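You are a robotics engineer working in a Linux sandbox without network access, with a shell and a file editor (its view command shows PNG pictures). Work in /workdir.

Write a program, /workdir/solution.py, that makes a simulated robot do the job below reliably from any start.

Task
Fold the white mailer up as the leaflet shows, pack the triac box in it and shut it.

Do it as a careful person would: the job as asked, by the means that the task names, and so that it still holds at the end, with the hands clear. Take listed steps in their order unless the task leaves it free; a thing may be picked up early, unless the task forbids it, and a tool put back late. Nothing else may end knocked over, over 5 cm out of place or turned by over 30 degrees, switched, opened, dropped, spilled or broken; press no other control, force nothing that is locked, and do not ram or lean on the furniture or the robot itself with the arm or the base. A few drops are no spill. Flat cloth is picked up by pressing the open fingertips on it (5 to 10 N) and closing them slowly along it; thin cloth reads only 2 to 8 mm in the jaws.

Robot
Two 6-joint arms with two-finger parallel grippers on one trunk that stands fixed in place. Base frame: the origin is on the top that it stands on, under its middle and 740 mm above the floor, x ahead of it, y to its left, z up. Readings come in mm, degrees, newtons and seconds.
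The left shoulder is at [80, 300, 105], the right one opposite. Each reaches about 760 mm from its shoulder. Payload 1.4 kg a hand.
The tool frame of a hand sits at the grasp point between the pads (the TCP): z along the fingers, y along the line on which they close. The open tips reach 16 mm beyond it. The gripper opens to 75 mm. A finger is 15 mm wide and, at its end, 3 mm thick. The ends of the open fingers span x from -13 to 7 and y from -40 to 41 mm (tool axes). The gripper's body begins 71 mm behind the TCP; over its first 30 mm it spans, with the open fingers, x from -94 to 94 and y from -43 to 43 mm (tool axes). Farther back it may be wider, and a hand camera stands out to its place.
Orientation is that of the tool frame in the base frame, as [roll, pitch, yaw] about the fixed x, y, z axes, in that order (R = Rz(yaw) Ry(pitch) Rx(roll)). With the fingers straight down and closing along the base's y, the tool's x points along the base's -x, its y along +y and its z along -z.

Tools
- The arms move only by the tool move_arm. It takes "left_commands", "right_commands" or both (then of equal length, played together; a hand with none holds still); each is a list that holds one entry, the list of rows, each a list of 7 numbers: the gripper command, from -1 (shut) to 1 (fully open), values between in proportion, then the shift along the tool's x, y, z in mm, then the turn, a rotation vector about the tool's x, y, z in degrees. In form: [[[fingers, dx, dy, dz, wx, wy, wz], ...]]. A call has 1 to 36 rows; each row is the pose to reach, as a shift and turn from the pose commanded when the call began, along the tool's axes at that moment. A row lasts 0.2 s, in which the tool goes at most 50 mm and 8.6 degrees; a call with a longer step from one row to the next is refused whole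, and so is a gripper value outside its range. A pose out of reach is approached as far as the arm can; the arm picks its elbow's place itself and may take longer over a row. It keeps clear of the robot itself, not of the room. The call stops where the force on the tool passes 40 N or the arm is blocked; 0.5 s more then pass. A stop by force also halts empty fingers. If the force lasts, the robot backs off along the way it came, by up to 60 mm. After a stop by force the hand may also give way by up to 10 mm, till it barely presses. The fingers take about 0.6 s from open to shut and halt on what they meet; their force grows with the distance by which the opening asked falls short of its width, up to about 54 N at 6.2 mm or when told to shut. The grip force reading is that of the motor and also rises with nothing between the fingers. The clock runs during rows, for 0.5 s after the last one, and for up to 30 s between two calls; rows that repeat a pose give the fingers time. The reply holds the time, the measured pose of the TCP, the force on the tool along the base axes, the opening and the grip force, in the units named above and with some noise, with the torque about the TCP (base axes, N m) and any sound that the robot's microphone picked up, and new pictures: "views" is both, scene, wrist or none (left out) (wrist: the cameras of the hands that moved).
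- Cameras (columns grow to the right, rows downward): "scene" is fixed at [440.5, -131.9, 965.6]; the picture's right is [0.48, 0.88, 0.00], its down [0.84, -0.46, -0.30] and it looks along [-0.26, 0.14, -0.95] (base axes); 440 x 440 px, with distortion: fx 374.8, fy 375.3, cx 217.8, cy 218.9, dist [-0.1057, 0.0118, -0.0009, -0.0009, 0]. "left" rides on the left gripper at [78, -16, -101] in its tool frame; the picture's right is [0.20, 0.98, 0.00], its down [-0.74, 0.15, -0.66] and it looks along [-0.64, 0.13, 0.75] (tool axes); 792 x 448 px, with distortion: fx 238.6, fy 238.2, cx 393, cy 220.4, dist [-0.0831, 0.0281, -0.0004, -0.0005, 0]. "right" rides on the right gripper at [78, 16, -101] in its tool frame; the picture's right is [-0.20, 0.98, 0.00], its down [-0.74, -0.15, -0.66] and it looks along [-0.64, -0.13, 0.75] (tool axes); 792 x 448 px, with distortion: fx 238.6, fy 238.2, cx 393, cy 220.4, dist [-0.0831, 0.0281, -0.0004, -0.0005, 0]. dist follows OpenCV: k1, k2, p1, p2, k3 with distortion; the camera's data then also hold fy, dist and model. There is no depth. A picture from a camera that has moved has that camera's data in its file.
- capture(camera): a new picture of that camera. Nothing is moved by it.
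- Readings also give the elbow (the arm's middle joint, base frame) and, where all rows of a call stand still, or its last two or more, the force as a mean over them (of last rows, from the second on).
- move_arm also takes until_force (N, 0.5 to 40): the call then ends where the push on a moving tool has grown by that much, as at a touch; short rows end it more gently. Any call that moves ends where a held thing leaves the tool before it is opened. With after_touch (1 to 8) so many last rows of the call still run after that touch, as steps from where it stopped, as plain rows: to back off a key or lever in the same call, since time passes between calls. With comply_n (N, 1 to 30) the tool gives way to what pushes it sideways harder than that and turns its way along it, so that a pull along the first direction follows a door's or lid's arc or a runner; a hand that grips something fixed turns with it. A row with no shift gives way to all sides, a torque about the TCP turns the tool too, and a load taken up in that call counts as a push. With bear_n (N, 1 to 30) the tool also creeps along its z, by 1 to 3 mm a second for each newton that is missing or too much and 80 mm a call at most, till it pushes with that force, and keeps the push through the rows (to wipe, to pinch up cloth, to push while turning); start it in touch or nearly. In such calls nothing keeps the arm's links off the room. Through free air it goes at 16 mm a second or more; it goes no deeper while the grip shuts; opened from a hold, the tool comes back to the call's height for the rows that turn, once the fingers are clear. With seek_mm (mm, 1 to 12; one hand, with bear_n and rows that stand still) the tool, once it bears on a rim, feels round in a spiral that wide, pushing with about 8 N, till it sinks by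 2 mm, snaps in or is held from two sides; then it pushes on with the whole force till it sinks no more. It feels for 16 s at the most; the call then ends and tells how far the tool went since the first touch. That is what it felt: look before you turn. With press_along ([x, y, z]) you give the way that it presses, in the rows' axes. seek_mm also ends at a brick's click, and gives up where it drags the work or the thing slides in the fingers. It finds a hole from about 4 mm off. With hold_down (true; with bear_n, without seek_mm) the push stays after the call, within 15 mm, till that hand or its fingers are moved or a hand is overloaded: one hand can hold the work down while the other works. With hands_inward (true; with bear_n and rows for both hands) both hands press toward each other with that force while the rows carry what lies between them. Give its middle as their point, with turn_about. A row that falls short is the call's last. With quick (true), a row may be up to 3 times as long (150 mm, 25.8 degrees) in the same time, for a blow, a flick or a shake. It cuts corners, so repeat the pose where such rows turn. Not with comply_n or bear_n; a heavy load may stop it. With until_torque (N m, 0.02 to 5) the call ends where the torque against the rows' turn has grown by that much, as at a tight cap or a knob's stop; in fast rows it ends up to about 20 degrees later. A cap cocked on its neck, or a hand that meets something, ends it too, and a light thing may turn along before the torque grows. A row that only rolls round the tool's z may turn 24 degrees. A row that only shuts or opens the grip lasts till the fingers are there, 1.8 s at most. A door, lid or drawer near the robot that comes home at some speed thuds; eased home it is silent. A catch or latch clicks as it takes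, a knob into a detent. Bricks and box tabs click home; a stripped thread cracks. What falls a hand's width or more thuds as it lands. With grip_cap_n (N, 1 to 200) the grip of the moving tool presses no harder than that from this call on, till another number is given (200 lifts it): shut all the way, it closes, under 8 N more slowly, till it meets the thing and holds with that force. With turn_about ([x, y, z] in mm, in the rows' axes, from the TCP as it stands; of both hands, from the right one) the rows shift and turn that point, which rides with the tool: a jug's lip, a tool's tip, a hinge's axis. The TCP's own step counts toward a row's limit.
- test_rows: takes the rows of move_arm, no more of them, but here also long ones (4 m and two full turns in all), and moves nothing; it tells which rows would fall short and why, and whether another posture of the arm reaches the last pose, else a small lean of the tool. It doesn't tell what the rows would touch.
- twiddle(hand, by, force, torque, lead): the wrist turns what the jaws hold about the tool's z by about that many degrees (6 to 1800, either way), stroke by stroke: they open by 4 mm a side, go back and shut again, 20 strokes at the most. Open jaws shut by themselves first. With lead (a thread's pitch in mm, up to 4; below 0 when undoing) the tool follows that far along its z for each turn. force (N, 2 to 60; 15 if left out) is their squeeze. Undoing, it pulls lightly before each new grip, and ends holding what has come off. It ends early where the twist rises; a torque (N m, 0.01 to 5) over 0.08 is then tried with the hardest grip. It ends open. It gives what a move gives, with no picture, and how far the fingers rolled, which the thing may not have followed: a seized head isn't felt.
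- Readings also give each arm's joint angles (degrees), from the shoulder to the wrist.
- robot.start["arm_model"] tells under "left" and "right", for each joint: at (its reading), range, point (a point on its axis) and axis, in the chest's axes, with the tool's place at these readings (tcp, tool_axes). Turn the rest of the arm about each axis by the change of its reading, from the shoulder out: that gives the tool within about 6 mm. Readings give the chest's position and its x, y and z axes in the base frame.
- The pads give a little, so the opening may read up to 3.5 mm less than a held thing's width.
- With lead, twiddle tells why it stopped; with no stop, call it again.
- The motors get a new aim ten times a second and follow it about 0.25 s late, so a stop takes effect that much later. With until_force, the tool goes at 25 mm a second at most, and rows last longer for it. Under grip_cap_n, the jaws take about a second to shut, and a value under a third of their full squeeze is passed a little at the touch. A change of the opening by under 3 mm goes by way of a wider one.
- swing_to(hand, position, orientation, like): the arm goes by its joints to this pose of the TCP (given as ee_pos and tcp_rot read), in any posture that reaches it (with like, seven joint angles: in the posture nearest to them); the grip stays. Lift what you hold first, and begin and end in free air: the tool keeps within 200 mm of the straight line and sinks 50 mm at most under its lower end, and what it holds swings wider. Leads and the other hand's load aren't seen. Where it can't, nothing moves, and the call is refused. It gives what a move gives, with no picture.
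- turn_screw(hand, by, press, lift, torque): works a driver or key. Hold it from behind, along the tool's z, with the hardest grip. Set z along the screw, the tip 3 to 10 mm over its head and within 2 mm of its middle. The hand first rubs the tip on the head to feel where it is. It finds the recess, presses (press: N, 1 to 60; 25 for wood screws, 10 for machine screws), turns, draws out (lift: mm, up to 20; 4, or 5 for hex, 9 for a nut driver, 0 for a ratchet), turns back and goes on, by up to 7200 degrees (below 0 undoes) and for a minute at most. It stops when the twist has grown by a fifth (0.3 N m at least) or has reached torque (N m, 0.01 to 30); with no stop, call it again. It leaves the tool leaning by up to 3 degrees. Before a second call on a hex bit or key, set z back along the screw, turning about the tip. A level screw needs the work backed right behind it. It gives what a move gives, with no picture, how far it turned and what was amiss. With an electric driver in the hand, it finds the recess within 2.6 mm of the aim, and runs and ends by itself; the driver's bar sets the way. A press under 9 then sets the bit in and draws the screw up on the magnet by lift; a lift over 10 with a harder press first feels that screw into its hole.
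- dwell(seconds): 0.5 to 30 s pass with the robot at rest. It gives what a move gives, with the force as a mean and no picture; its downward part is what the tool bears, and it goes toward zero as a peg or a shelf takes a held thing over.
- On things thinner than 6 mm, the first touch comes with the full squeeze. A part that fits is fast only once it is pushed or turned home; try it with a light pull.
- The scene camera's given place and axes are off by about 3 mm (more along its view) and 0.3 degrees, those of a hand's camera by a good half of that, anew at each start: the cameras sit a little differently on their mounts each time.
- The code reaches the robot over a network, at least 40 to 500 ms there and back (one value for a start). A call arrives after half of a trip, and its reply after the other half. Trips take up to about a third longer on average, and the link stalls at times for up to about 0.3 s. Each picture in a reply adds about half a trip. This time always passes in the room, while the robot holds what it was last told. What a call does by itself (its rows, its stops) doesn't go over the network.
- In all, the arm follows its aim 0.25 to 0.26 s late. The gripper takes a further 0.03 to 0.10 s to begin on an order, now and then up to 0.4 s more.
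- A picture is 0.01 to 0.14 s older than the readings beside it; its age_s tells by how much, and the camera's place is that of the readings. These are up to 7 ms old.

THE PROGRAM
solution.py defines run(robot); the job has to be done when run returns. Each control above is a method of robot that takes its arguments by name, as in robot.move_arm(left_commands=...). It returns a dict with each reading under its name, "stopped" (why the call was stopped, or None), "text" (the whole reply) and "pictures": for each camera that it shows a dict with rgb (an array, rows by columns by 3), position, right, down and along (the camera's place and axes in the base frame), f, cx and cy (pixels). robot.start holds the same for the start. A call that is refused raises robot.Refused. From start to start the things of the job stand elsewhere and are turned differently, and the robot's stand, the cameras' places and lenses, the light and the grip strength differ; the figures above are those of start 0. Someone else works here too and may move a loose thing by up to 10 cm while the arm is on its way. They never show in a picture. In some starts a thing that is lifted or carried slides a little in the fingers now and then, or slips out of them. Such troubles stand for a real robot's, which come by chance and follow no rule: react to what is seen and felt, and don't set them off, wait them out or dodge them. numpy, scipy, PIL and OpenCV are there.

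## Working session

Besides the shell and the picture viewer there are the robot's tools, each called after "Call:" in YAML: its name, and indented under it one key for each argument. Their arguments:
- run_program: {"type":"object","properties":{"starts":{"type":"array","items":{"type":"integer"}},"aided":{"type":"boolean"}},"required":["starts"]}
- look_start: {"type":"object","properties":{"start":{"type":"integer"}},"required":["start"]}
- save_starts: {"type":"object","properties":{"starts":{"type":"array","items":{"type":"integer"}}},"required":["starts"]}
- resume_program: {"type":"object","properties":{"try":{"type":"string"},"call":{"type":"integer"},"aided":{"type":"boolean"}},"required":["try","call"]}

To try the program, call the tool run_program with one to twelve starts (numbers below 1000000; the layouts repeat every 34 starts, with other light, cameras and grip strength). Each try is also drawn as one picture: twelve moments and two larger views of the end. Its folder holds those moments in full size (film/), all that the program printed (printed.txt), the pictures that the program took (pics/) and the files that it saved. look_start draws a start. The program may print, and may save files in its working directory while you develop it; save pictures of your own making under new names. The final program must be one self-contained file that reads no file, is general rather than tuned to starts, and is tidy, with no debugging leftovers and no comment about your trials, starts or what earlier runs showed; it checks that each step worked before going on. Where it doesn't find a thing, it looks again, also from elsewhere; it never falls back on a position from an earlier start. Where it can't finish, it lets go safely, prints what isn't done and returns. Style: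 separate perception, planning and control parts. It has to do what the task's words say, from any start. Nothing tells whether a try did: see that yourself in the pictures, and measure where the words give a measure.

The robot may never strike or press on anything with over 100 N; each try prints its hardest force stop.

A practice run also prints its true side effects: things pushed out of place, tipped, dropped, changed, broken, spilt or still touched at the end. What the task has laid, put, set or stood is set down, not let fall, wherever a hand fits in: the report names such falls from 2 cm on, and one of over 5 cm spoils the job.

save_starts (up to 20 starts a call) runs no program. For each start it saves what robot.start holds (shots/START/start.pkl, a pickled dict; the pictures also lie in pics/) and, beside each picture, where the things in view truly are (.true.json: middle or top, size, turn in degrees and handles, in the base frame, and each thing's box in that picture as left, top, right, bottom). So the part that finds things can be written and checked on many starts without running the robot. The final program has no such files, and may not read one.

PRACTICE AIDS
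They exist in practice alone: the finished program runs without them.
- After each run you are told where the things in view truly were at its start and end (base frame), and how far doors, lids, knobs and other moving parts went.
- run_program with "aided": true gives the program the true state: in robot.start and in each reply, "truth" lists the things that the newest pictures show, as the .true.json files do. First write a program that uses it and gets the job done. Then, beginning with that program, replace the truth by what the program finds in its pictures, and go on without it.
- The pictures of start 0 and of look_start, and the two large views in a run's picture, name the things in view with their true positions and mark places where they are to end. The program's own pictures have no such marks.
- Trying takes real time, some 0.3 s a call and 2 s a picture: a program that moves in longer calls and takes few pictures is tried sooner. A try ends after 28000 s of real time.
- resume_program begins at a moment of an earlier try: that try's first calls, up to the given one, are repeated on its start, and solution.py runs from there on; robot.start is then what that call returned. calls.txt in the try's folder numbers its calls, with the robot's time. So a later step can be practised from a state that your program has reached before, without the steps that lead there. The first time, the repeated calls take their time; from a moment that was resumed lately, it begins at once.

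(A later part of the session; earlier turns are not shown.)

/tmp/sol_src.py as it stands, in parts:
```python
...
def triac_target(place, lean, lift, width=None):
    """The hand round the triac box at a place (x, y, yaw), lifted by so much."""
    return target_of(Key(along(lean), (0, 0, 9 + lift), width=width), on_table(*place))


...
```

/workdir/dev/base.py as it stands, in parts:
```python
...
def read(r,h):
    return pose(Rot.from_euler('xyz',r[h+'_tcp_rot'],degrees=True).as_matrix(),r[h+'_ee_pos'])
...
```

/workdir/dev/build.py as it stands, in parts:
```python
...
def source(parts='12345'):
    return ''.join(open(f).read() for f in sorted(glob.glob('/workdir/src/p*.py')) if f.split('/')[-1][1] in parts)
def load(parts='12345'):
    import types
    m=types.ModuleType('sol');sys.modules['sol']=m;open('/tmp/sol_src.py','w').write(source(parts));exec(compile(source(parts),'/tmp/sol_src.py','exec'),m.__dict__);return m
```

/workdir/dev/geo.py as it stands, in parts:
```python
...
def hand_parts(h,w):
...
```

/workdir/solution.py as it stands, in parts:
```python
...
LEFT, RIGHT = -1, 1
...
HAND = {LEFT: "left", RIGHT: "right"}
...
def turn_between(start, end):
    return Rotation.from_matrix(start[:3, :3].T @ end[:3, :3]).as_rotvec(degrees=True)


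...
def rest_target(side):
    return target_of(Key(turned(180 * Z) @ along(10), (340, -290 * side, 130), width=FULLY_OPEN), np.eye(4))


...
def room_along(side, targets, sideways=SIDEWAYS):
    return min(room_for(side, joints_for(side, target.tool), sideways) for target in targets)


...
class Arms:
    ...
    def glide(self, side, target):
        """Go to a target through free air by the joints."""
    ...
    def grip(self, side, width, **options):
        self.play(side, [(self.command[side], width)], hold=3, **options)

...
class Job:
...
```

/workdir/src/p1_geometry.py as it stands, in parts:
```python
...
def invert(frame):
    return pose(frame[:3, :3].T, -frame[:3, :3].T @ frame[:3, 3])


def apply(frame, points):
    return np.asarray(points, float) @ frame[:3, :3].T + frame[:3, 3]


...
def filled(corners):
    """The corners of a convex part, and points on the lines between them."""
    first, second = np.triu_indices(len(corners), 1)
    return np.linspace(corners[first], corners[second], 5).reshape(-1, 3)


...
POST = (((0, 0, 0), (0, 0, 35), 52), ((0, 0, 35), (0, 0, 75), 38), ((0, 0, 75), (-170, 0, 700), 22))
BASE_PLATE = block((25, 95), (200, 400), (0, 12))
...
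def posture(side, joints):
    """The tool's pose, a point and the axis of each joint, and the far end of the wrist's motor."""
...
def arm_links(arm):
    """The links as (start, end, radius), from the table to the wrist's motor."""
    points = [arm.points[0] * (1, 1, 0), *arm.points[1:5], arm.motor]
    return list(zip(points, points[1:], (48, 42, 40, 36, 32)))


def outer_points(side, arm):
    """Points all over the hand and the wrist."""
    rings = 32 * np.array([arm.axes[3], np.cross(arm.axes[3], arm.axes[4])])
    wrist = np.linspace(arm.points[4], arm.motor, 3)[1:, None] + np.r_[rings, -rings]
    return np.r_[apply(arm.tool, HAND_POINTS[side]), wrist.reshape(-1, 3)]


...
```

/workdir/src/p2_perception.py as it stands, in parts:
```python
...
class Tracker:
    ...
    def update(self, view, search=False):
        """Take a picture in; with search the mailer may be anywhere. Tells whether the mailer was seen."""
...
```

```bash
cd /workdir; for s in 050_start13 050_start22 050_start33 050_start6 048_start12; do echo == $s; awk '/^6 /{p=1} /^7 /{p=0} p' runs/$s/out.txt | grep -E "roll|click" | tail -n +6 | sed -E 's/^ +roll_side//' | head -14; done
```

```text
== 050_start13
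#231 L 63,-6,24 e-2,1,2 F-1,0,0 w28 li57
#232 L 81,-8,26 e-1,-1,5 F0,0,3 w18 lo91 lt74 li95
#233 L 85,-6,25 e1,1,3 F-2,0,4 w9 lfe90 lt65 li114
#234 L 84,-7,25 e0,0,3 F2,0,1 w8 lt68 li112
#235 L 82,-5,27 e-3,2,9 F1,0,19 w8
#236 L 85,-6,25 e0,1,7 F2,-2,2 w8
#237 L 81,-8,21 e2,-1,0 F1,0,0 w25 lt70 li105
#238 L 85,-8,23 e3,-1,2 F1,0,2 w13 lt69 li111
#239 L 85,-6,22 e1,1,0 F-3,0,2 w10 lt58 li119
#240 L 84,-7,22 e-1,0,0 F0,1,0 w8 lt66 li114
  !#241 heard: click
#241 L 82,-5,23 e-3,2,5 F-1,1,19 w9 lt80 li100
#242 L 85,-6,20 e1,1,2 F0,-1,-3 w9
#244 L 130,-20,98 e0,0,-2 F0,-1,0 w26
== 050_start22
#253 L 62,-6,24 e-3,1,2 F0,0,0 w28 li56
#254 L 80,-6,26 e-2,1,5 F2,-1,4 w20 lbe94 lt76 li90
#255 L 85,-6,24 e1,1,2 F-3,0,3 w9 lfe90 lbe90 lt73 li108
#256 L 84,-7,24 e-1,0,2 F1,0,0 w8 lt76 li104
#257 L 82,-4,26 e-2,3,8 F2,-1,20 w8
#258 L 84,-7,24 e0,0,6 F3,0,3 w8
#259 L 81,-8,21 e2,-1,0 F1,-1,0 w24 lt78 li101
  !#260 heard: click
#260 L 85,-9,23 e3,-2,2 F3,1,1 w13
#261 L 85,-6,23 e1,1,1 F-3,0,2 w11
#262 L 84,-8,23 e-1,-1,1 F2,0,0 w9
#263 L 83,-5,24 e-2,2,6 F1,0,18 w9 lt80
#264 L 84,-8,21 e0,-1,3 F0,0,3 w9
#266 L 129,-20,98 e-1,0,-2 F-1,0,0 w26 li99
== 050_start33
#185 L 59,-6,26 e-7,1,4 F0,-1,1 w29 li51
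#186 L 76,-7,27 e-6,0,6 F2,0,2 w23 li60
#187 L 81,-5,28 e-3,2,6 F0,-3,6 w14 lfe89 lbe89 lo89 lt82 li85
#188 L 79,-7,29 e-5,0,7 F2,-1,2 w14 lt79 li88
#189 L 78,-4,24 e-1,3,3 F1,0,1 w24 lt76
#190 L 83,-4,25 e1,3,4 F-1,-1,1 w13 lo90 lt70 li110
#191 L 83,-3,25 e-1,4,3 F-3,0,1 w10 lt60 li117
#192 L 82,-4,24 e-3,3,2 F1,1,-1 w8 lt67 li113
  !#193 heard: click
#193 L 80,-2,24 e-4,5,6 F0,0,17 w9 lt81 li100
#194 L 83,-3,22 e-1,4,4 F1,-1,2 w9
#196 L 130,-19,98 e0,1,-2 F1,-1,-2 w25
== 050_start6
#188 L 62,-7,25 e-3,0,3 F0,1,2 w28 li59
#189 L 82,-8,27 e0,-1,6 F1,-2,4 w13 lbe91 lo90 lt69 li110
#190 L 83,-6,26 e-1,1,4 F-3,-1,4 w9 lt66 li113
#191 L 82,-7,26 e-2,0,4 F2,0,1 w8 lt71 li109
#192 L 80,-5,27 e-5,2,9 F-1,0,19 w8 lt75 li106
#193 L 83,-7,26 e-2,0,8 F3,-1,3 w8
#194 L 79,-7,21 e0,0,0 F2,-1,-1 w24 lbe89 lt77 li102
#195 L 83,-7,22 e1,0,1 F4,0,1 w14
#196 L 82,-6,23 e-2,1,1 F-3,0,2 w11 lt62 li116
#197 L 82,-7,22 e-3,0,0 F1,1,0 w8 lt69 li111
  !#198 heard: click
#198 L 79,-5,22 e-5,2,4 F0,0,17 w9 lt81 li100
#199 L 83,-6,21 e-2,1,3 F-1,0,3 w9
#201 L 131,-20,98 e1,0,-2 F-1,-1,0 w26
== 048_start12
#189 L 63,-7,23 e-3,0,1 F0,0,2 w28 li58
#190 L 85,-6,25 e3,1,4 F3,-3,4 w14 lo90 lt69 li109
#191 L 84,-6,24 e0,1,2 F-4,0,3 w9 lt65 li114
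#192 L 83,-7,24 e-1,0,2 F1,0,1 w8 lt69 li111
#193 L 83,-4,26 e-2,3,8 F0,0,21 w8
#194 L 84,-6,24 e0,1,6 F3,-2,3 w8
#195 L 80,-6,21 e1,1,0 F1,0,0 w24 lfe89 lo89 lt74 li92
#196 L 84,-8,25 e2,-1,4 F2,2,-2 w13 lo90 lt69 li111
#197 L 84,-5,24 e0,2,2 F-2,0,3 w10 lt60 li118
#198 L 83,-6,23 e-2,1,1 F1,0,0 w8 lt68 li112
  !#199 heard: click
#199 L 83,-2,24 e-2,5,6 F-1,1,17 w9 lt80 li100
#200 L 83,-6,21 e-2,1,3 F1,0,4 w9
#202 L 128,-18,99 e-2,2,-1 F0,1,-1 w26
```

```bash
cd /workdir; ./o 51 start34 1 | head -20; grep -E "^#(32|33) " -A12 runs/051_start34/replies.txt | grep -vE "torque|grasp_force|chest|^right" | cut -c1-250 | head -40; ./o 51 start54 2 | head -12;  grep -E "^#(39) " -A18 runs/051_start54/replies.txt | grep -vE "torque|grasp_force|chest|^left" | cut -c1-250 | head -20
```

```text
12:12
== 051_start34
0#0  @207,-106,72 t0
1#20 
 #22 L ok 197/94/0 d3 e7,5,1
 #24 triac S False 95,148,14,-159
 #27 triac L 87,144,24 95,148,14,-159
 #29 triac L 86,146,22 95,148,14,-159
 #32 triac L 92,150,22 95,148,14,-159
 edge 349.0
  !#33 left hand out of reach, : row 6 (row 6: the arm would meet the robot's body; short by 10.0 mm and 0.0 degrees)
 pick#33 L -202,190,21 e1,0,12 F1,0,0 w74
Setback at 'make room for the mailer': out of reach, approached as far as the arm can: row 6 (row 6: the arm would meet the robot's body; short by 10.0 mm and 0.0 degrees)
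 let_#36 L -206,178,64 e-1,1,-4 F0,1,-1 w74
he above exception, another exception occurred:
Traceback (most recent call last):
  File "/workdir/dev/harness.py", line 121, in run
    try: job.run()
         ~~~~~~~^^
  File "solution.py", line 1316, in run
#32 1 capture taken
#33 1 move_arm clock: 93.9
left_ee_pos: [95.7, 141.1, 37.5]
left_tcp_rot: [-179.3, -19.3, -155.6]
left_force: [-0.5, -0.6, 0.4]
left_grip_width: 74.8
left_joint angles: [43.7, -15.5, 0.0, 144.1, 58.2, 71.9, 67.1]
left_elbow: [24.0, 336.0, 357.6]
left hand out of reach, approached as far as the arm can: row 6 (row 6: the arm would meet the robot's body; short by 10.0 mm and 0.0 degrees)
12:12
== 051_start54
0#0  @163,-56,61 t0
1#21  edge 339.0
2#36 
 #38 R ok 124/97/0 d3 e-5,1,-1
  !#39 right hand out of reach, : row 3 (row 3: the arm would meet the robot's body; short by 5.0 mm and 0.0 degrees)
 drag#39 R -81,0,15 e5,0,13 F0,0,1 w75
Setback at 'slide the mailer to the table's edge': out of reach, approached as far as the arm can: row 3 (row 3: the arm would meet the robot's body; short by 5.0 mm and 0.0 degrees)
he above exception, another exception occurred:
Traceback (most recent call last):
  File "/workdir/dev/harness.py", line 121, in run
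#39 2 move_arm clock: 115.5
right_ee_pos: [95.9, -146.1, 40.6]
right_tcp_rot: [-176.5, -2.2, 151.8]
right_force: [0.4, 0.2, 0.6]
right_grip_width: 75.1
right_joint angles: [58.5, -20.7, 0.0, 141.4, 63.0, 88.0, 86.6]
right_elbow: [23.6, -363.1, 350.7]
right hand out of reach, approached as far as the arm can: row 3 (row 3: the arm would meet the robot's body; short by 5.0 mm and 0.0 degrees)
right joints allow a turn about the tool's z of: [0.0, -190.0]
```

```bash
cd /workdir; ./o 51 start62 11 | tail -n +12 | head -50
```

```text
9#291  @242,29,-89 t0 F87 L-1
10#308  B82 L0 lw101
11#336 
 #338 R ok 110/81/0 d1 e-1,1,0 lt+6 li-5
 #341 L ok 130/82/0 d1 e-1,2,0 lt+6 li-5
 stea#342 L 24,-10,43 e-1,-2,1 F0,0,1 w0
 stea#343 L 28,-12,35 e3,-4,2 F1,-1,21 w0
 #346 R ok 113/79/0 d2 e-1,1,0 lt+6 li-5
 bend#347 R 105,75,86 e1,1,0 F0,4,1 w49
 bend#348 R 103,36,84 e-1,-4,-3 F1,4,0 w49 B92 L6 rw27
 bend#349 R 93,23,86 e-2,-6,-1 F2,1,0 w49 rw58
 bend#350 R 80,23,90 e-2,-8,0 F2,-2,-1 w49 L-2 rw87
 bend#351 R 65,39,92 e-2,2,2 F4,-3,0 w50 B83 rw120
 bend#352 R 59,48,92 e1,1,3 F1,-1,0 w26 L-6 rw141
 bend#353 R 54,51,88 e1,-7,0 F1,-4,0 w5 L5 rw172
 bend#355 R 82,48,87 e0,0,-2 F-2,-3,0 w39 L-1 rw101
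 bend#356 R 141,48,98 e-1,0,-1 F-1,-1,1 w39
 unst#357 L 141,-22,118 e1,-2,-2 F0,-2,-1 w0
 #359 R ok 81/81/0 d1 e-2,1,0 lt+6
 #362 R NO 61/22/39 e-29,-17,-23 B+10 lt+6 | @269,48,-67 t0
 #362 R? NO 101/55/21 e-29,-17,-23 B+10 lt+6
 #364 R NO 74/25/32 e-29,-17,-23 B+10 lt+6
 #364 R? ok 157/53/1 d114 e-2,-1,0 B+10 lt+6
 #366 R ok 164/56/0 d2 e-4,-1,0 B+10 lt+6 rw-21
Setback at 'bend the right wing': the right wing stands at 80 degrees
 let_#369 L 153,7,164 e0,0,0 F0,-1,-1 w13
he above exception, another exception occurred:
Traceback (most recent call last):
  File "/workdir/dev/harness.py", line 121, in run
    try: job.run()
         ~~~~~~~^^
  File "solution.py", line 1316, in run
    if not self.attempt(name, step):
           ~~~~~~~~~~~~^^^^^^^^^^^^
  File "/workdir/dev/harness.py", line 115, in att
 retu attempt(name,step)
  File "solution.py", line 1331, in attempt
 self.let_go()
    ~~~~~~~~~~~^^
  File "solution.py", line 1439, in let_go
 self.arms.move(side, way_out(side, self.arms.joints(side), self.tracker.obstacles()))
    ~~~~~~~~~~~~~~^^^^^^^^^^^^^^^^^^^^^^^^^^^^^^^^^^^^^^^^^^^^^^^^^^^^^^^^^^^^^^^^^^^^^^^
  File "/workdir/dev/harness.py", line 92, in logged
    t=targets[-1];m=np.array([side,1,1]);Fi=S.invert(job.frame());p=S.apply(Fi@job.arms.tool(side),t.tip);r=job.arms.reply
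      ~~~~~~~^^^^
IndexError: list index out of range
end #372 09:23 err 6,-3,-1,-3,21,-42 2,0,-4,3,6,0
```

```bash
cd /workdir; cat dev/build.py; cat > /tmp/body.py <<'E'
import sys,glob,re;sys.path.insert(0,'/workdir/dev');import build,numpy as np
G={};exec(build.source(),G);globals().update(G)
def parts(side,joints):
    arm=posture(side,joints);hand=outer_points(side,arm);out=[]
    forearm=np.linspace(arm.points[2],arm.points[4],8)
    for nm,points,girth,obs in (('hand',hand,0,[*POST,*arm_links(arm)[:2]]),('fore',forearm,40,POST)):
        for i,(s,e,r) in enumerate(obs):
            span=np.subtract(e,s);sh=np.clip((points-s)@span/(span@span),0,1);d=np.linalg.norm(points-s-np.outer(sh,span),axis=1)
            k=d.argmin();out.append((round(d[k]-r-girth),nm,i,apply(invert(arm.tool),points[k]).round().tolist(),points[k].round().tolist()))
    return sorted(out)[:2]
for f in sorted(glob.glob('/workdir/runs/*/replies.txt')):
    T=open(f).read().split('\n#')
    for t in T:
        m=re.search(r"(left|right) hand out of reach.*robot's body.*",t)
        if m:
            side=-1 if m[1]=='left' else 1
            j=np.array(eval(re.search(m[1]+r'_joint angles: (.*)',t)[1]))[[0,1,3,4,5,6]]
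            print(f.split('/')[-2],t.split()[0],m[1],j,re.search('short by.*',m[0])[0],parts(side,j))
E
python /tmp/body.py
```

```text
import sys,glob
def source(parts='12345'):
    return ''.join(open(f).read() for f in sorted(glob.glob('/workdir/src/p*.py')) if f.split('/')[-1][1] in parts)
def load(parts='12345'):
    import types
    m=types.ModuleType('sol');sys.modules['sol']=m;open('/tmp/sol_src.py','w').write(source(parts));exec(compile(source(parts),'/tmp/sol_src.py','exec'),m.__dict__);return m
034_start33 146 right [ 11.8 -17.8 145.5  39.6  53.4 -29. ] short by 2.0 mm and 6.0 degrees) [(-10, 'hand', 3, [99.0, 43.0, -121.0], [115.0, -287.0, 96.0]), (-4, 'hand', 4, [99.0, 43.0, -121.0], [115.0, -287.0, 96.0])]
036_start33 233 left [ 24.8 -45.9 144.3  42.5  61.  -30.3] short by 1.0 mm and 5.0 degrees) [(-12, 'hand', 3, [105.0, -40.0, -116.0], [113.0, 288.0, 112.0]), (-6, 'hand', 4, [105.0, -40.0, -116.0], [113.0, 288.0, 112.0])]
037_start33 237 left [ 25.3 -52.7 166.2  15.5  49.  -56.5] short by 9.0 mm and 2.0 degrees) [(35, 'hand', 3, [-36.0, -34.0, -195.0], [130.0, 278.0, 169.0]), (41, 'hand', 4, [-36.0, -34.0, -195.0], [130.0, 278.0, 169.0])]
048_start4 306 right [ 74.1 -51.6 156.6  51.1  92.6 -42.4] short by 15.0 mm and 3.0 degrees) [(2, 'hand', 3, [10.0, 43.0, -80.0], [87.0, -238.0, 89.0]), (8, 'hand', 4, [10.0, 43.0, -80.0], [87.0, -238.0, 89.0])]
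048_start4 331 right [ 74.5 -62.  153.3  54.9  96.4 -38.7] short by 8.0 mm and 2.0 degrees) [(-2, 'hand', 3, [10.0, 43.0, -80.0], [87.0, -240.0, 112.0]), (4, 'hand', 4, [10.0, 43.0, -80.0], [87.0, -240.0, 112.0])]
051_start34 33 left [ 43.7 -15.5 144.1  58.2  71.9  67.1] short by 10.0 mm and 0.0 degrees) [(49, 'hand', 3, [-16.0, 43.0, -80.0], [115.0, 198.0, 107.0]), (55, 'hand', 4, [-16.0, 43.0, -80.0], [115.0, 198.0, 107.0])]
051_start54 39 right [ 58.5 -20.7 141.4  63.   88.   86.6] short by 5.0 mm and 0.0 degrees) [(46, 'hand', 3, [-42.0, -43.0, -51.0], [116.0, -202.0, 92.0]), (51, 'hand', 2, [110.0, 34.0, -112.0], [22.0, -60.0, 154.0])]
```

```bash
cd /workdir; grep -n "BASE_PLATE" src/*.py; ls runs/051_start34/views runs/051_start54/views; python - <<'E'
import cv2,numpy as np
a=cv2.imread('/workdir/runs/051_start34/views/024.png');b=cv2.imread('/workdir/runs/051_start34/views/032.png');c=cv2.imread('/workdir/runs/051_start54/views/038.png')
a=cv2.resize(a,(896,896));cv2.imwrite('/workdir/v/o.png',np.hstack([a,np.vstack([b,c])]))
E
```

```text
src/p1_geometry.py:117:BASE_PLATE = block((25, 95), (200, 400), (0, 12))
src/p2_perception.py:322:            parts += [cylinder(*link) for link in arm_links(arm)] + [BASE_PLATE * (1, -side, 1)]
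runs/051_start34/views:
001.png
004.png
006.png
008.png
010.png
013.png
015.png
017.png
019.png
022.png
024.png
027.png
029.png
032.png

runs/051_start54/views:
001.png
003.png
005.png
007.png
009.png
013.png
015.png
017.png
020.png
023.png
025.png
027.png
030.png
038.png
```

View /workdir/v/o.png

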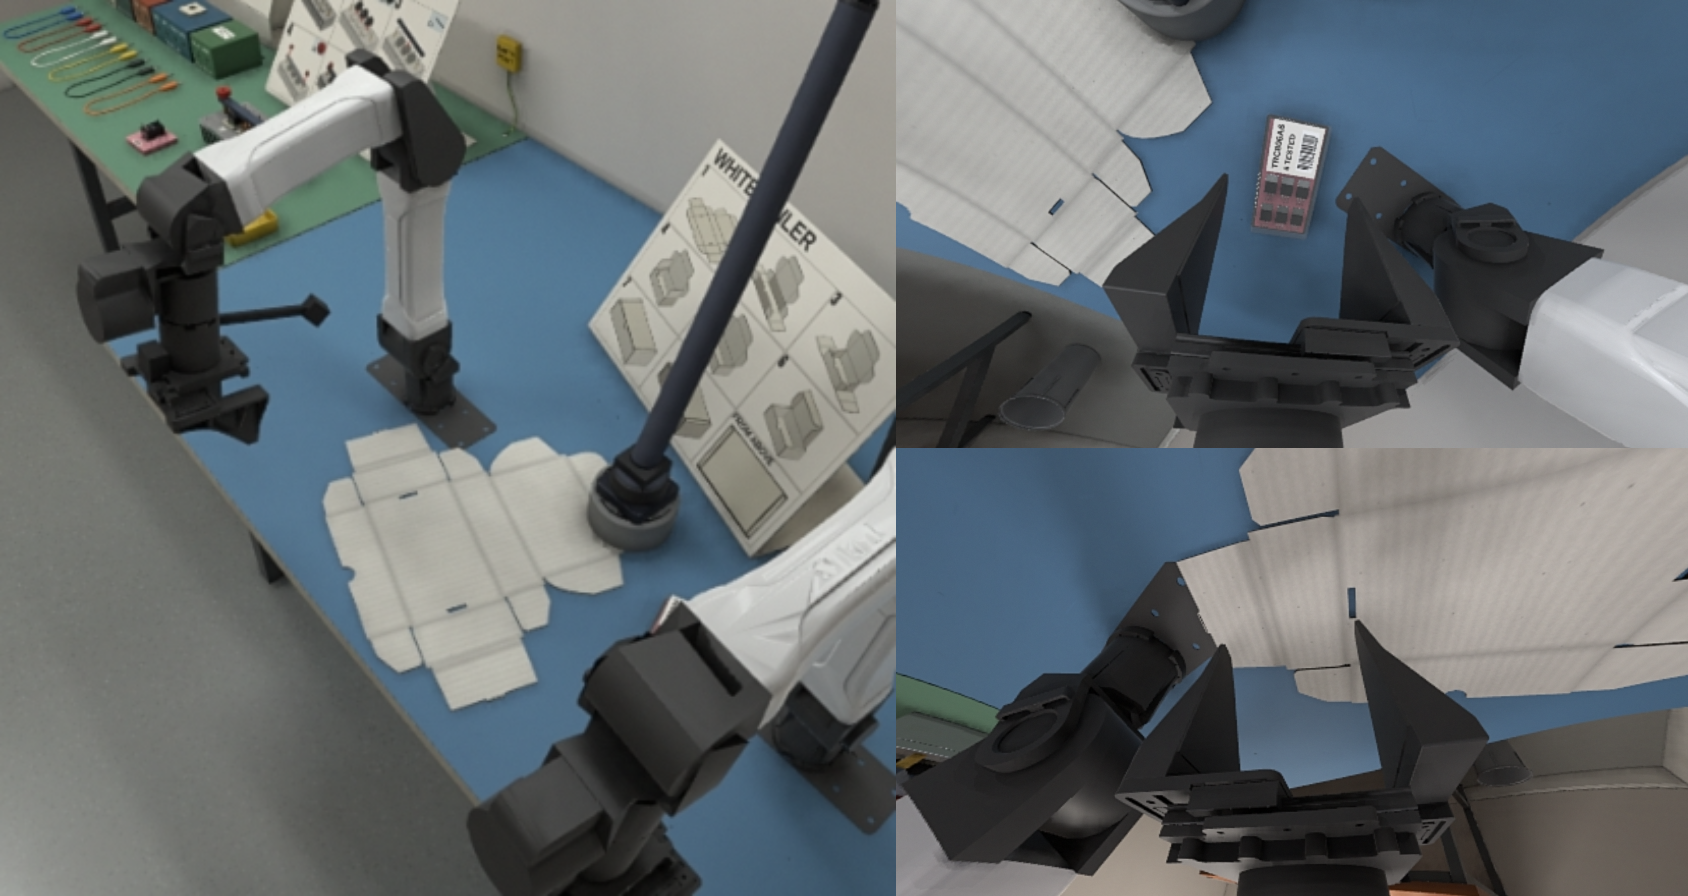

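```bash
cd /workdir; cat dev/dry2.py; cat dev/ed.py
```

```text
import time,sys,os,json,pickle,inspect,re; sys.path.insert(0,'/workdir/dev')
import build; S=build.load(); from sol import *
import geo,harness,base
EDGE={n:345 for n in range(34)}
EDGE.update({n:295 for n in (4,9,11,12,18,21,25,26,28,30)});EDGE.update({n:390 for n in (3,5,13,22)})
WALL=[480,780,686,444,426,440,702,490,680,645,680,720,426,434,490,490,580,484,424,500,580,540,434,440,790,447,435,476,740,582,430,600,490,520]
class Dry:
    class Refused(Exception): pass
    def __init__(s,n):
        s.start=pickle.load(open(f'/workdir/shots/{n}/start.pkl','rb'));T={}
        for c in ('scene','left','right'): T.update({t['name']:t for t in json.load(open(f'/workdir/shots/{n}/pics/000_{c}.true.json'))['things']})
        s.truth=T;s.T={h:base.read(s.start,h) for h in HAND.values()};s.w={h:75 for h in s.T};s.n=0;s.rows=0
    def rep(s):
        r=dict(s.start);s.n+=1;r['text']='heard: click'
        for h in s.T: r[h+'_ee_pos']=s.T[h][:3,3];r[h+'_tcp_rot']=Rotation.from_matrix(s.T[h][:3,:3]).as_euler('xyz',degrees=True);r[h+'_grip_width']=max(s.w[h],50 if s.cap==20 and s.job.angle('outer wall',1 if h=='right' else -1)%80<11 and s.step in(1,9) else 2)
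        return r
    cap=200
    def move_arm(s,**k):
        s.cap=k.get('grip_cap_n',s.cap)
        for h in s.T:
            if h+'_commands' in k:
                rows=np.array(k[h+'_commands'][0]);T0=s.T[h];prev=np.eye(4);s.rows+=len(rows)
                for i,r in enumerate(rows):
                    D=pose(turned(r[4:]),r[1:4]);assert np.linalg.norm(D[:3,3]-prev[:3,3])<50 and np.linalg.norm(turn_between(prev,D))<8.6;prev=D
                    s.T[h]=T0@D;s.w[h]=(r[0]+1)*37.5
                    if i%2==0 or i==len(rows)-1: s.check(h)
        return s.rep()
    def dwell(s,seconds): return s.rep()
    def check(s,h):
        st=[];f=sys._getframe(2)
        while f: st.append(f.f_code.co_name);f=f.f_back
        who=[f for f in st if f not in ('send','play','move','go','glide','grip','<lambda>','approach','travel','rest')][0];side=1 if h=='right' else -1
        if 'glide' in st: who='~'+who
        T=s.true[h]=s.T[h] if 'glide' in st or not s.force else s.goal
        tr=s.job.tracker;out=[]
        q=joints_for(side,s.T[h]);mm=np.minimum(q-JOINT_LOW,JOINT_HIGH-q)
        if mm.min()<5: out.append(('J%d'%(mm.argmin()+1),mm.min()))
        arm=posture(side,joints_for(side,T));C=apply(T,cloud(side,round(s.w[h]/10)*10));tip=apply(invert(T),C)[:,2]>-8
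        y=max(C[:,1].max(),arm.points[3:5,1].max()+40,arm.points[2,1]+np.interp(joints_for(side,s.T[h])[2],(121,149),(55,45)),motor(arm)[:,1].max())
        if y>s.wall: out.append(('wall',s.wall-y))
        x=min((C[:,0]+.25*C[:,2]).min(),arm.points[2,0]+60)
        if x<-75: out.append(('leaflet',x+75))
        on=C[(C[:,0]<s.edge+5)&~tip]
        if len(on) and on[:,2].min()<8: out.append(('table',on[:,2].min()))
        for tag,TT,To in (('',T,s.true),('c',s.T[h],s.T))[:1+s.force]:
            cam=apply(TT,[85,16*side,-110.]);d=np.linalg.norm(cam-[70,-300*side,np.clip(cam[2],0,130)])
            if d<100: out.append((tag+'cam',d))
            CC=apply(TT,cloud(side,round(s.w[h]/10)*10));d=geo.POSTT.query(CC,distance_upper_bound=25)[0].min()
            if d<(12 if tag else 20): out.append((tag+'post',d))
            o=HAND[-side];d=tree(-side,round(s.w[o]/10)*10).query(apply(invert(To[o]),CC),distance_upper_bound=25)[0].min()
            if d<20: out.append((tag+'hands',d))
            A,B=posture(side,joints_for(side,TT)),posture(-side,joints_for(-side,To[o]));MA,MB=motor(A),motor(B)
            d=min(tree(-side,round(s.w[o]/10)*10).query(apply(invert(To[o]),MA),distance_upper_bound=35)[0].min(),cKDTree(MB).query(np.r_[CC,MA],distance_upper_bound=35)[0].min())
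            if d<25: out.append((tag+'motor',d))
            d=geo.POSTT.query(MA,distance_upper_bound=25)[0].min()
            if d<20: out.append((tag+'mpost',d))
            if MA[:,2].min()<20: out.append(('mtable',MA[:,2].min()))
        if 'glide' in st or who in FREE and not s.force:
            PP=panel_poses(tr.angles());M=tr.mailer();L=apply(invert(M),np.r_[C,motor(arm)]);L=L[(abs(L[:,0])<200)&(abs(L[:,1])<250)&(L[:,2]<210)]
            for n in NAMES if len(L) else ():
                d=geo.panel_dist(harness.NAME[n].replace('M','base'),PP[n],L)
                if d<(7 if 'glide' in st else 3): out.append((harness.NAME[n],d))
        if s.job.triac is not None and s.step<9 and who not in('pick_triac','park_triac'):
            d=np.linalg.norm(np.maximum(abs(apply(invert(on_table(*s.job.triac)),C))-[50,26,28],0),axis=1).min()
            if d<8: out.append(('triac',d))
        for k,v in out:
            k=(s.step,who,h[0]+'.'+k)
            if k not in s.found or v<s.found[k][0]: s.found[k]=(v,'%s %d'%(k[2],v)+('@'+harness.ints(s.job.tip(side,TIP,T)) if WHERE else ''))
from functools import lru_cache
from scipy.spatial import cKDTree
WHERE=os.environ.get('W')
@lru_cache(None)
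def cloud(side,w): return np.concatenate([geo.surf(V,6 if n=='tip' else 12) for n,V in geo.hand_parts(HAND[side],w)[0]])
@lru_cache(None)
def tree(side,w): return cKDTree(cloud(side,w))
MOT=geo.surf(geo.cyl([0,0,0],[0,0,100],31),10)
def motor(a):
    z=unit(a.motor-a.points[4]);return MOT@np.array([a.axes[3],np.cross(z,a.axes[3]),z])+a.points[4]
FREE=('raise_front_wall','let_go','put_triac_in')
def dry(n,steps=range(14),edge=None):
    rb=Dry(n);job=rb.job=Job(rb);tr=job.tracker;rb.found={};rb.true=dict(rb.T);rb.force=False;m=rb.truth['white mailer'];b=rb.truth.get('triac box')
    rb.wall=WALL[n]-10;rb.edge=edge or EDGE[n]
    job.locate=lambda:None;tr.mean[:3]=[*m['centre'][:2],m['yaw']];S.sag=lambda side,q:0*q
    job.look=lambda *a,**k:True;ex=tr.expect_fold;tr.expect_fold=lambda n,a,s:ex(n,{86:88,80:88}.get(a,a),min(s,1))
    def fe():
        list(job.tour(LEFT,table_spots((280,400),(-120,220)),1))
        job.rest(LEFT);return edge or EDGE[n]
    job.find_edge=fe
    def see(*a):
        if job.triac is None: job.triac=np.array([*b['centre'][:2],b['yaw']],float)
        return True
    job.see_triac=see;job.tip=lambda side,tip=TIP,T=None:apply(invert(job.frame())@(rb.goal if T is None else T),np.multiply(tip,(1,side,1)))*(side,1,1)
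    dt=S.detour
    def dlog(side,a,b,o):
        t=time.time();r=dt(side,a,b,o)
        if not r and not glide_is_free(side,a,b,o): rb.found[(rb.step,"NOWAY",rb.n)]=(0,harness.ints(job.tip(side,TIP,posture(side,b).tool)))
        if r and 0: rb.found[(rb.step,"via",rb.n)]=(0,"%d %.1fs"%(len(r),time.time()-t))
        return r
    S.detour=dlog
    mv=job.arms.move;last={-1:False,1:False}
    def move(side,ts,**k):
        for t in ts:
            rb.force=bool(np.any(t.force)) or last[side];last[side]=bool(np.any(t.force));rb.goal=t.tool;mv(side,[t],**k)
        rb.force=False
    job.arms.move=move
    for i,(name,f) in enumerate(job.steps()):
        if i>max(steps): break
        rb.step=i
        if i not in steps: rb.check=lambda h:None
        elif 'check' in rb.__dict__: del rb.check;rb.true=dict(rb.T)
        try: f()
        except Setback as e: rb.found[(i,'SETBACK','')]=(0,str(e));break
    print(n,'calls',rb.n,'rows',rb.rows,'; '.join('%d %s %s'%(k[0],k[1][:10],v[1]) for k,v in rb.found.items()),flush=True)
if __name__=='__main__':
    for n in eval(sys.argv[1]): dry(n,eval(sys.argv[2]) if len(sys.argv)>2 else range(14))
P1,P2,P3,P4,P5=['/workdir/src/'+f for f in ('p1_geometry.py','p2_perception.py','p3_planning.py','p4_control.py','p5_job.py')]
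def sub(f,a,b,n=1):
    s=open(f).read(); assert s.count(a)>=1,(f,a); assert n==0 or s.count(a)==n,(f,a,s.count(a)); open(f,'w').write(s.replace(a,b))
def cut(f,a,b,new):
    s=open(f).read();assert s.count(a)==1,(a,s.count(a));i=s.index(a);j=s.index(b,i) if b else len(s);open(f,'w').write(s[:i]+new+s[j:])
```

```bash
cd /workdir; export OMP_NUM_THREADS=1; cat > /tmp/tri.py <<'E'
import sys,json;sys.path.insert(0,'/workdir/dev');import build,numpy as np
G={};exec(build.source(),G);globals().update(G)
for n in range(34):
    T={}
    for c in ('scene','left','right'): T.update({t['name']:t for t in json.load(open(f'/workdir/shots/{n}/pics/000_{c}.true.json'))['things']})
    b=T.get('triac box');m=T['white mailer']
    if not b: print(n,'none');continue
    p=(*b['centre'][:2],b['yaw']);side=-1 if p[1]>0 else 1
    t=triac_target(p,0,0);P=apply(t.tool,np.concatenate([filled(x) for x in hand_parts(side,75)[0][:10]]));B=BASE_PLATE*(1,-side,1)
    d=np.linalg.norm(P-np.clip(P,B.min(0),B.max(0)),axis=1).min()
    print(n,np.round(p),'plate %.0f'%d,'mailer',np.round(m['centre'][:2]),round(m['yaw']))
E
python /tmp/tri.py
```

```text
0 [  95.  148. -159.] plate 10 mailer [ 207. -106.] 72
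1 [ 156.  513. -122.] plate 125 mailer [215. 161.] 55
2 [199. 411.  50.] plate 54 mailer [152.  56.] 67
3 [169. 102. -85.] plate 59 mailer [ 229. -225.] 88
4 [185. 144.  69.] plate 64 mailer [ 194. -152.] 98
5 [217. 225.  59.] plate 64 mailer [218. -74.] 109
6 [ 127.  575. -125.] plate 159 mailer [160. 140.] 98
7 [195. 229.   8.] plate 56 mailer [ 177. -171.] 86
8 [ 205.  367. -175.] plate 100 mailer [178.  26.] 120
9 [ 44. 480. -67.] plate 60 mailer [154.  21.] 85
10 [151. 426. -93.] plate 26 mailer [151.  47.] 124
11 [ 71. 448. 177.] plate 7 mailer [182. 118.] 106
12 [217. 145.  67.] plate 92 mailer [ 182. -173.] 98
13 [227. 112. 137.] plate 151 mailer [ 211. -150.] 70
14 [261. 170.  82.] plate 124 mailer [ 168. -106.] 96
15 [ 47. 114.  25.] plate 46 mailer [ 137. -108.] 95
16 [200. 419.  99.] plate 65 mailer [189.  11.] 95
17 [250. 208.  39.] plate 74 mailer [ 148. -144.] 89
18 [184. 138. 169.] plate 93 mailer [ 206. -170.] 90
19 [219. 129.   5.] plate 67 mailer [ 241. -129.] 87
20 [251. 311. -96.] plate 112 mailer [163. -56.] 61
21 [184. 211. 126.] plate 53 mailer [150. -69.] 121
22 [294. 259.  34.] plate 106 mailer [ 212. -150.] 83
23 [ 145.  111. -137.] plate 58 mailer [ 207. -138.] 116
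24 [127. 531.  -2.] plate 90 mailer [208. 210.] 75
25 [  67.  138. -176.] plate 21 mailer [212. -89.] 93
26 [ 71. 124.  27.] plate 37 mailer [ 197. -137.] 107
27 [ 200.  189. -160.] plate 85 mailer [253. -52.] 101
28 [ 161.  436. -159.] plate 73 mailer [115.  99.] 91
29 [200. 400. 149.] plate 78 mailer [150.  73.] 81
30 [189. 181.   1.] plate 56 mailer [ 205. -178.] 101
31 [ 190. -247.  129.] plate 59 mailer [150.  70.] -64
32 [188. 196.  81.] plate 51 mailer [ 225. -141.] 108
33 [ 228.  252. -118.] plate 93 mailer [252.  -7.] 89
```

```bash
cd /workdir; python - <<'E'
import sys;sys.path.insert(0,'dev');import build
open('solution.py','w').write(build.source()+'''

def run(robot):
    job=Job(robot);arms=job.arms;side=LEFT;out=open('out.txt','w',buffering=1)
    for place,lean in (((71,448,177+180),0),((71,448,177),0),((95,148,-159),0),((95,148,21),0)):
        t=triac_target(place,lean,75,75)
        if room_along(side,[t,triac_target(place,lean,0)],700)<0: print(place,'no room',file=out);continue
        arms.glide(side,rest_target(side));arms.glide(side,t)
        for w in (75,58,0):
            res=[]
            for away in (-10,-5,0,5,10,15):
                p=(place[0],place[1]+away*np.sign(place[1]-300),place[2]);start=arms.command[side]
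                lifts=np.arange(40,-10,-2.);rows=[]
                for l in lifts:
                    tool=triac_target(p,lean,l).tool
                    rows.append([2*w/75-1,*apply(invert(start),tool[:3,3]).tolist(),*turn_between(start,tool).tolist()])
                r=robot.test_rows(left_commands=[rows]);m=re.search(r'rows? (\\d+)',r['text'])
                if away==-10 and w==75: print(r['text'][:400],file=out)
                res.append(9+lifts[int(m[1])-1] if m else None)
            print(place,w,res,file=out)
        arms.grip(side,58)
        res=[]
        for away in (-10,-5,0,5,10,15):
            p=(place[0],place[1]+away*np.sign(place[1]-300),place[2]);start=arms.command[side];rows=[]
            for l in lifts:
                tool=triac_target(p,lean,l).tool
                rows.append([2*58/75-1,*apply(invert(start),tool[:3,3]).tolist(),*turn_between(start,tool).tolist()])
            r=robot.test_rows(left_commands=[rows]);m=re.search(r'rows? (\\d+)',r['text'])
            res.append(9+lifts[int(m[1])-1] if m else None)
        print(place,'really 58',res,file=out)
''')
E
```

```text
(no output)
```

Call:
run_program:
  starts: [45]
  aided: true

```text
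start 45: the program ran to its end; ended at 67 s after 110 calls; force stops 0; side effects: none; picture: runs/052_start45/film.png
truly, at the start (base frame, mm): white mailer middle [182.0, 118.0, 2.0], turned 106.0 degrees; triac box middle [71.0, 448.0, 14.0], turned 177.0 degrees; white mailer inside top [178.0, 117.0, 3.0], turned 106.0 degrees; white mailer right front ear middle [223.0, 242.0, 2.0], turned to -0.0 degrees (shut 90.0, open 0.0); white mailer front wall middle [254.0, 139.0, 2.0], turned to 0.0 degrees (shut 90.0, open 0.0); white mailer right outer wall middle [151.0, 226.0, 2.0], turned to -0.0 degrees (shut 90.0, open 0.0); white mailer right wall top middle [143.0, 253.0, 2.0], turned to 0.0 degrees (shut 90.0, open 0.0); white mailer right inner wall middle [136.0, 278.0, 2.0], turned to 0.0 degrees (shut 90.0, open 0.0); white mailer left front ear middle [283.0, 36.0, 2.0], turned to -0.0 degrees (shut 90.0, open 0.0); white mailer left inner wall middle [228.0, -42.0, 2.0], turned to 0.0 degrees (shut 90.0, open 0.0); white mailer right back ear middle [81.0, 201.0, 2.0], turned to 0.0 degrees (shut 90.0, open 0.0); white mailer left wall top middle [221.0, -16.0, 2.0], turned to -0.0 degrees (shut 90.0, open 0.0); white mailer left outer wall middle [213.0, 10.0, 2.0], turned to -0.0 degrees (shut 90.0, open 0.0); white mailer back wall middle [109.0, 97.0, 2.0], turned to -0.0 degrees (shut 90.0, open 0.0); white mailer left back ear middle [140.0, -5.0, 2.0], turned to 0.0 degrees (shut 90.0, open 0.0); white mailer right lid wing middle [11.0, 167.0, 2.0], turned to 0.0 degrees (shut 90.0, open 0.0)
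truly, at the end (base frame, mm): white mailer middle [182.0, 118.0, 2.0], turned 106.0 degrees; triac box middle [71.0, 448.0, 14.0], turned 177.0 degrees; white mailer inside top [178.0, 117.0, 3.0], turned 106.0 degrees; white mailer back wall middle [109.0, 97.0, 2.0], turned to -0.0 degrees (shut 90.0, open 0.0); white mailer lid middle [38.0, 77.0, 2.0], turned to -0.0 degrees (shut 90.0, open 0.0); white mailer right lid wing middle [11.0, 167.0, 2.0], turned to 0.0 degrees (shut 90.0, open 0.0); white mailer right back ear middle [81.0, 201.0, 2.0], turned to 0.0 degrees (shut 90.0, open 0.0); white mailer right outer wall middle [151.0, 226.0, 2.0], turned to -0.0 degrees (shut 90.0, open 0.0); white mailer left lid wing middle [63.0, -14.0, 2.0], turned to 0.0 degrees (shut 90.0, open 0.0); white mailer right wall top middle [143.0, 253.0, 2.0], turned to 0.0 degrees (shut 90.0, open 0.0); white mailer left back ear middle [140.0, -5.0, 2.0], turned to 0.0 degrees (shut 90.0, open 0.0); white mailer right inner wall middle [136.0, 278.0, 2.0], turned to 0.0 degrees (shut 90.0, open 0.0); white mailer front wall middle [254.0, 139.0, 2.0], turned to 0.0 degrees (shut 90.0, open 0.0); white mailer left outer wall middle [213.0, 10.0, 2.0], turned to -0.0 degrees (shut 90.0, open 0.0); white mailer right front ear middle [223.0, 242.0, 2.0], turned to -0.0 degrees (shut 90.0, open 0.0); white mailer left wall top middle [221.0, -16.0, 2.0], turned to -0.0 degrees (shut 90.0, open 0.0)
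truly, parts that move: white mailer right front ear turns from 90 (shut) to 0 (open) degrees: -0 at the start, -0 to -0 on the way, -0 at the end; white mailer front wall turns from 90 (shut) to 0 (open) degrees: 0 at the start, 0 to 0 on the way, 0 at the end; white mailer right outer wall turns from 90 (shut) to 0 (open) degrees: -0 at the start, -0 to -0 on the way, -0 at the end; white mailer right wall top turns from 90 (shut) to 0 (open) degrees: 0 at the start, 0 to 0 on the way, 0 at the end; white mailer right inner wall turns from 90 (shut) to 0 (open) degrees: 0 at the start, 0 to 0 on the way, 0 at the end; white mailer left front ear turns from 90 (shut) to 0 (open) degrees: -0 at the start, -0 to -0 on the way, -0 at the end; white mailer left inner wall turns from 90 (shut) to 0 (open) degrees: 0 at the start, 0 to 0 on the way, 0 at the end; white mailer right back ear turns from 90 (shut) to 0 (open) degrees: 0 at the start, 0 to 0 on the way, 0 at the end
```

```bash
cd /workdir; cat runs/052*/out.txt
```

```text
left hand would fall short: row 1, 2, 3, 4, 5, 6, 7, 8, 9, 10, 11, 12, 13, 14, 15, 16, 17, 18, 19, 20, 21, 22, 23, 24, 25 (row 1: the arm would meet the robot's body; short by 11.0 mm and 0.0 degrees; no clear posture reaches the last pose from here)
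(71, 448, 357) 75 [np.float64(49.0), np.float64(49.0), np.float64(49.0), np.float64(45.0), np.float64(21.0), np.float64(7.0)]
(71, 448, 357) 58 [np.float64(49.0), np.float64(49.0), np.float64(49.0), np.float64(45.0), np.float64(21.0), np.float64(7.0)]
(71, 448, 357) 0 [np.float64(49.0), np.float64(49.0), np.float64(49.0), np.float64(45.0), np.float64(21.0), np.float64(7.0)]
(71, 448, 357) really 58 [np.float64(49.0), np.float64(49.0), np.float64(25.0), np.float64(13.0), None, None]
left hand would fall short: row 1, 2, 3, 4, 5, 6, 7, 8, 9, 10, 11, 12, 13, 14, 15, 16, 17, 18, 19, 20, 21, 22, 23, 24, 25 (row 1: the arm would meet the robot's body; short by 11.0 mm and 0.0 degrees; no clear posture reaches the last pose from here)
(71, 448, 177) 75 [np.float64(49.0), np.float64(49.0), np.float64(49.0), np.float64(49.0), np.float64(19.0), np.float64(7.0)]
(71, 448, 177) 58 [np.float64(49.0), np.float64(49.0), np.float64(49.0), np.float64(49.0), np.float64(19.0), np.float64(7.0)]
(71, 448, 177) 0 [np.float64(49.0), np.float64(49.0), np.float64(49.0), np.float64(49.0), np.float64(19.0), np.float64(7.0)]
(71, 448, 177) really 58 [np.float64(49.0), np.float64(49.0), np.float64(25.0), np.float64(13.0), None, None]
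left hand would fall short: row 1, 2, 3, 4, 5, 6, 7, 8, 9, 10, 11, 12, 13, 14, 15, 16, 17, 18, 19, 20, 21, 22, 23, 24, 25 (row 1: the arm would meet the robot's body; short by 9.0 mm and 0.0 degrees; no clear posture reaches the last pose from here)
(95, 148, -159) 75 [np.float64(49.0), np.float64(47.0), np.float64(27.0), np.float64(13.0), np.float64(3.0), None]
(95, 148, -159) 58 [np.float64(49.0), np.float64(47.0), np.float64(27.0), np.float64(13.0), np.float64(3.0), None]
(95, 148, -159) 0 [np.float64(49.0), np.float64(47.0), np.float64(27.0), np.float64(13.0), np.float64(3.0), None]
(95, 148, -159) really 58 [np.float64(37.0), np.float64(17.0), np.float64(7.0), None, None, None]
left hand would fall short: row 1, 2, 3, 4, 5, 6, 7, 8, 9, 10, 11, 12, 13, 14, 15, 16, 17, 18, 19, 20, 21, 22, 23, 24, 25 (row 1: the arm would meet the robot's body; short by 10.0 mm and 0.0 degrees; no clear posture reaches the last pose from here)
(95, 148, 21) 75 [np.float64(49.0), np.float64(49.0), np.float64(37.0), np.float64(13.0), np.float64(5.0), None]
(95, 148, 21) 58 [np.float64(49.0), np.float64(49.0), np.float64(37.0), np.float64(13.0), np.float64(5.0), None]
(95, 148, 21) 0 [np.float64(49.0), np.float64(49.0), np.float64(37.0), np.float64(13.0), np.float64(5.0), None]
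(95, 148, 21) really 58 [np.float64(39.0), np.float64(17.0), np.float64(7.0), None, None, None]
```

```bash
cd /workdir; python - <<'E'
import sys;sys.path.insert(0,'dev');import build
open('solution.py','w').write(build.source()+'''

def run(robot):
    job=Job(robot);arms=job.arms;out=open('out.txt','w',buffering=1)
    def probe(side,tools):
        start=arms.command[side];rows=[[0,*apply(invert(start),tool[:3,3]).tolist(),*turn_between(start,tool).tolist()] for tool in tools]
        r=robot.test_rows(**{HAND[side]+'_commands':[rows]});m=re.search(r'rows? (\\d+).*?\\(row \\d+: (.{20})',r['text'])
        return (int(m[1])-1,m[2]) if m else None
    side=LEFT
    for yaw in (177,357):
        arms.glide(side,rest_target(side));arms.glide(side,triac_target((120,470,yaw),0,75,75))
        for w in (75,62):
            arms.grip(side,w);res=[]
            for x in (71,91,101,106,111,116,121,131):
                lifts=np.arange(60,-10,-2.);r=probe(side,[triac_target((x,448,yaw),0,l).tool for l in lifts]);res.append((x,r and int(9+lifts[r[0]])))
            print(yaw,w,res,file=out)
    arms.glide(side,rest_target(side))
    for yaw in (-159,21):
        arms.glide(side,rest_target(side));arms.glide(side,triac_target((120,130,yaw),0,75,75))
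        for w in (75,62):
            arms.grip(side,w);res=[]
            for o in (-38,-20,0,20,30,38):
                p=(95+o*.934,148+o*.358,yaw)
                lifts=np.arange(60,-10,-2.);r=probe(side,[triac_target(p,0,l).tool for l in lifts]);res.append((o,r and int(9+lifts[r[0]])))
            print(yaw,w,res,file=out)
''')
E
```

```text
(no output)
```

Call:
run_program:
  starts: [45]
  aided: true

```text
start 45: the program ran to its end; ended at 62 s after 73 calls; force stops 0; side effects: none; picture: runs/053_start45/film.png
truly, at the start (base frame, mm): white mailer middle [182.0, 118.0, 2.0], turned 106.0 degrees; triac box middle [71.0, 448.0, 14.0], turned 177.0 degrees; white mailer inside top [178.0, 117.0, 3.0], turned 106.0 degrees; white mailer right front ear middle [223.0, 242.0, 2.0], turned to -0.0 degrees (shut 90.0, open 0.0); white mailer front wall middle [254.0, 139.0, 2.0], turned to 0.0 degrees (shut 90.0, open 0.0); white mailer right outer wall middle [151.0, 226.0, 2.0], turned to -0.0 degrees (shut 90.0, open 0.0); white mailer right wall top middle [143.0, 253.0, 2.0], turned to 0.0 degrees (shut 90.0, open 0.0); white mailer right inner wall middle [136.0, 278.0, 2.0], turned to 0.0 degrees (shut 90.0, open 0.0); white mailer left front ear middle [283.0, 36.0, 2.0], turned to -0.0 degrees (shut 90.0, open 0.0); white mailer left inner wall middle [228.0, -42.0, 2.0], turned to 0.0 degrees (shut 90.0, open 0.0); white mailer right back ear middle [81.0, 201.0, 2.0], turned to 0.0 degrees (shut 90.0, open 0.0); white mailer left wall top middle [221.0, -16.0, 2.0], turned to -0.0 degrees (shut 90.0, open 0.0); white mailer left outer wall middle [213.0, 10.0, 2.0], turned to -0.0 degrees (shut 90.0, open 0.0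); white mailer back wall middle [109.0, 97.0, 2.0], turned to -0.0 degrees (shut 90.0, open 0.0); white mailer left back ear middle [140.0, -5.0, 2.0], turned to 0.0 degrees (shut 90.0, open 0.0); white mailer right lid wing middle [11.0, 167.0, 2.0], turned to 0.0 degrees (shut 90.0, open 0.0)
truly, at the end (base frame, mm): white mailer middle [182.0, 118.0, 2.0], turned 106.0 degrees; triac box middle [71.0, 448.0, 14.0], turned 177.0 degrees; white mailer inside top [178.0, 117.0, 3.0], turned 106.0 degrees; white mailer back wall middle [109.0, 97.0, 2.0], turned to -0.0 degrees (shut 90.0, open 0.0); white mailer lid middle [38.0, 77.0, 2.0], turned to -0.0 degrees (shut 90.0, open 0.0); white mailer right back ear middle [81.0, 201.0, 2.0], turned to 0.0 degrees (shut 90.0, open 0.0); white mailer right lid wing middle [11.0, 167.0, 2.0], turned to 0.0 degrees (shut 90.0, open 0.0); white mailer left back ear middle [140.0, -5.0, 2.0], turned to 0.0 degrees (shut 90.0, open 0.0); white mailer right outer wall middle [151.0, 226.0, 2.0], turned to -0.0 degrees (shut 90.0, open 0.0); white mailer left lid wing middle [63.0, -14.0, 2.0], turned to 0.0 degrees (shut 90.0, open 0.0); white mailer right wall top middle [143.0, 253.0, 2.0], turned to 0.0 degrees (shut 90.0, open 0.0); white mailer left outer wall middle [213.0, 10.0, 2.0], turned to -0.0 degrees (shut 90.0, open 0.0); white mailer front wall middle [254.0, 139.0, 2.0], turned to 0.0 degrees (shut 90.0, open 0.0); white mailer right inner wall middle [136.0, 278.0, 2.0], turned to 0.0 degrees (shut 90.0, open 0.0); white mailer left wall top middle [221.0, -16.0, 2.0], turned to -0.0 degrees (shut 90.0, open 0.0); white mailer right front ear middle [223.0, 242.0, 2.0], turned to -0.0 degrees (shut 90.0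, open 0.0)
truly, parts that move: white mailer right front ear turns from 90 (shut) to 0 (open) degrees: -0 at the start, -0 to -0 on the way, -0 at the end; white mailer front wall turns from 90 (shut) to 0 (open) degrees: 0 at the start, 0 to 0 on the way, 0 at the end; white mailer right outer wall turns from 90 (shut) to 0 (open) degrees: -0 at the start, -0 to -0 on the way, -0 at the end; white mailer right wall top turns from 90 (shut) to 0 (open) degrees: 0 at the start, 0 to 0 on the way, 0 at the end; white mailer right inner wall turns from 90 (shut) to 0 (open) degrees: 0 at the start, 0 to 0 on the way, 0 at the end; white mailer left front ear turns from 90 (shut) to 0 (open) degrees: -0 at the start, -0 to -0 on the way, -0 at the end; white mailer left inner wall turns from 90 (shut) to 0 (open) degrees: 0 at the start, 0 to 0 on the way, 0 at the end; white mailer right back ear turns from 90 (shut) to 0 (open) degrees: 0 at the start, 0 to 0 on the way, 0 at the end
```

```bash
cd /workdir; cat runs/053*/out.txt
```

```text
177 75 [(71, 55), (91, 29), (101, 5), (106, None), (111, None), (116, None), (121, None), (131, None)]
177 62 [(71, 35), (91, 9), (101, None), (106, None), (111, None), (116, None), (121, None), (131, None)]
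357 75 [(71, 55), (91, 43), (101, 35), (106, 31), (111, 27), (116, 23), (121, 19), (131, 13)]
357 62 [(71, 37), (91, 27), (101, 23), (106, 21), (111, 17), (116, 15), (121, 13), (131, 7)]
-159 75 [(-38, 25), (-20, 27), (0, 27), (20, 17), (30, 3), (38, None)]
-159 62 [(-38, 11), (-20, 13), (0, 13), (20, 3), (30, None), (38, None)]
21 75 [(-38, 1), (-20, 23), (0, 27), (20, 27), (30, 27), (38, 23)]
21 62 [(-38, None), (-20, 7), (0, 11), (20, 11), (30, 11), (38, 11)]
```

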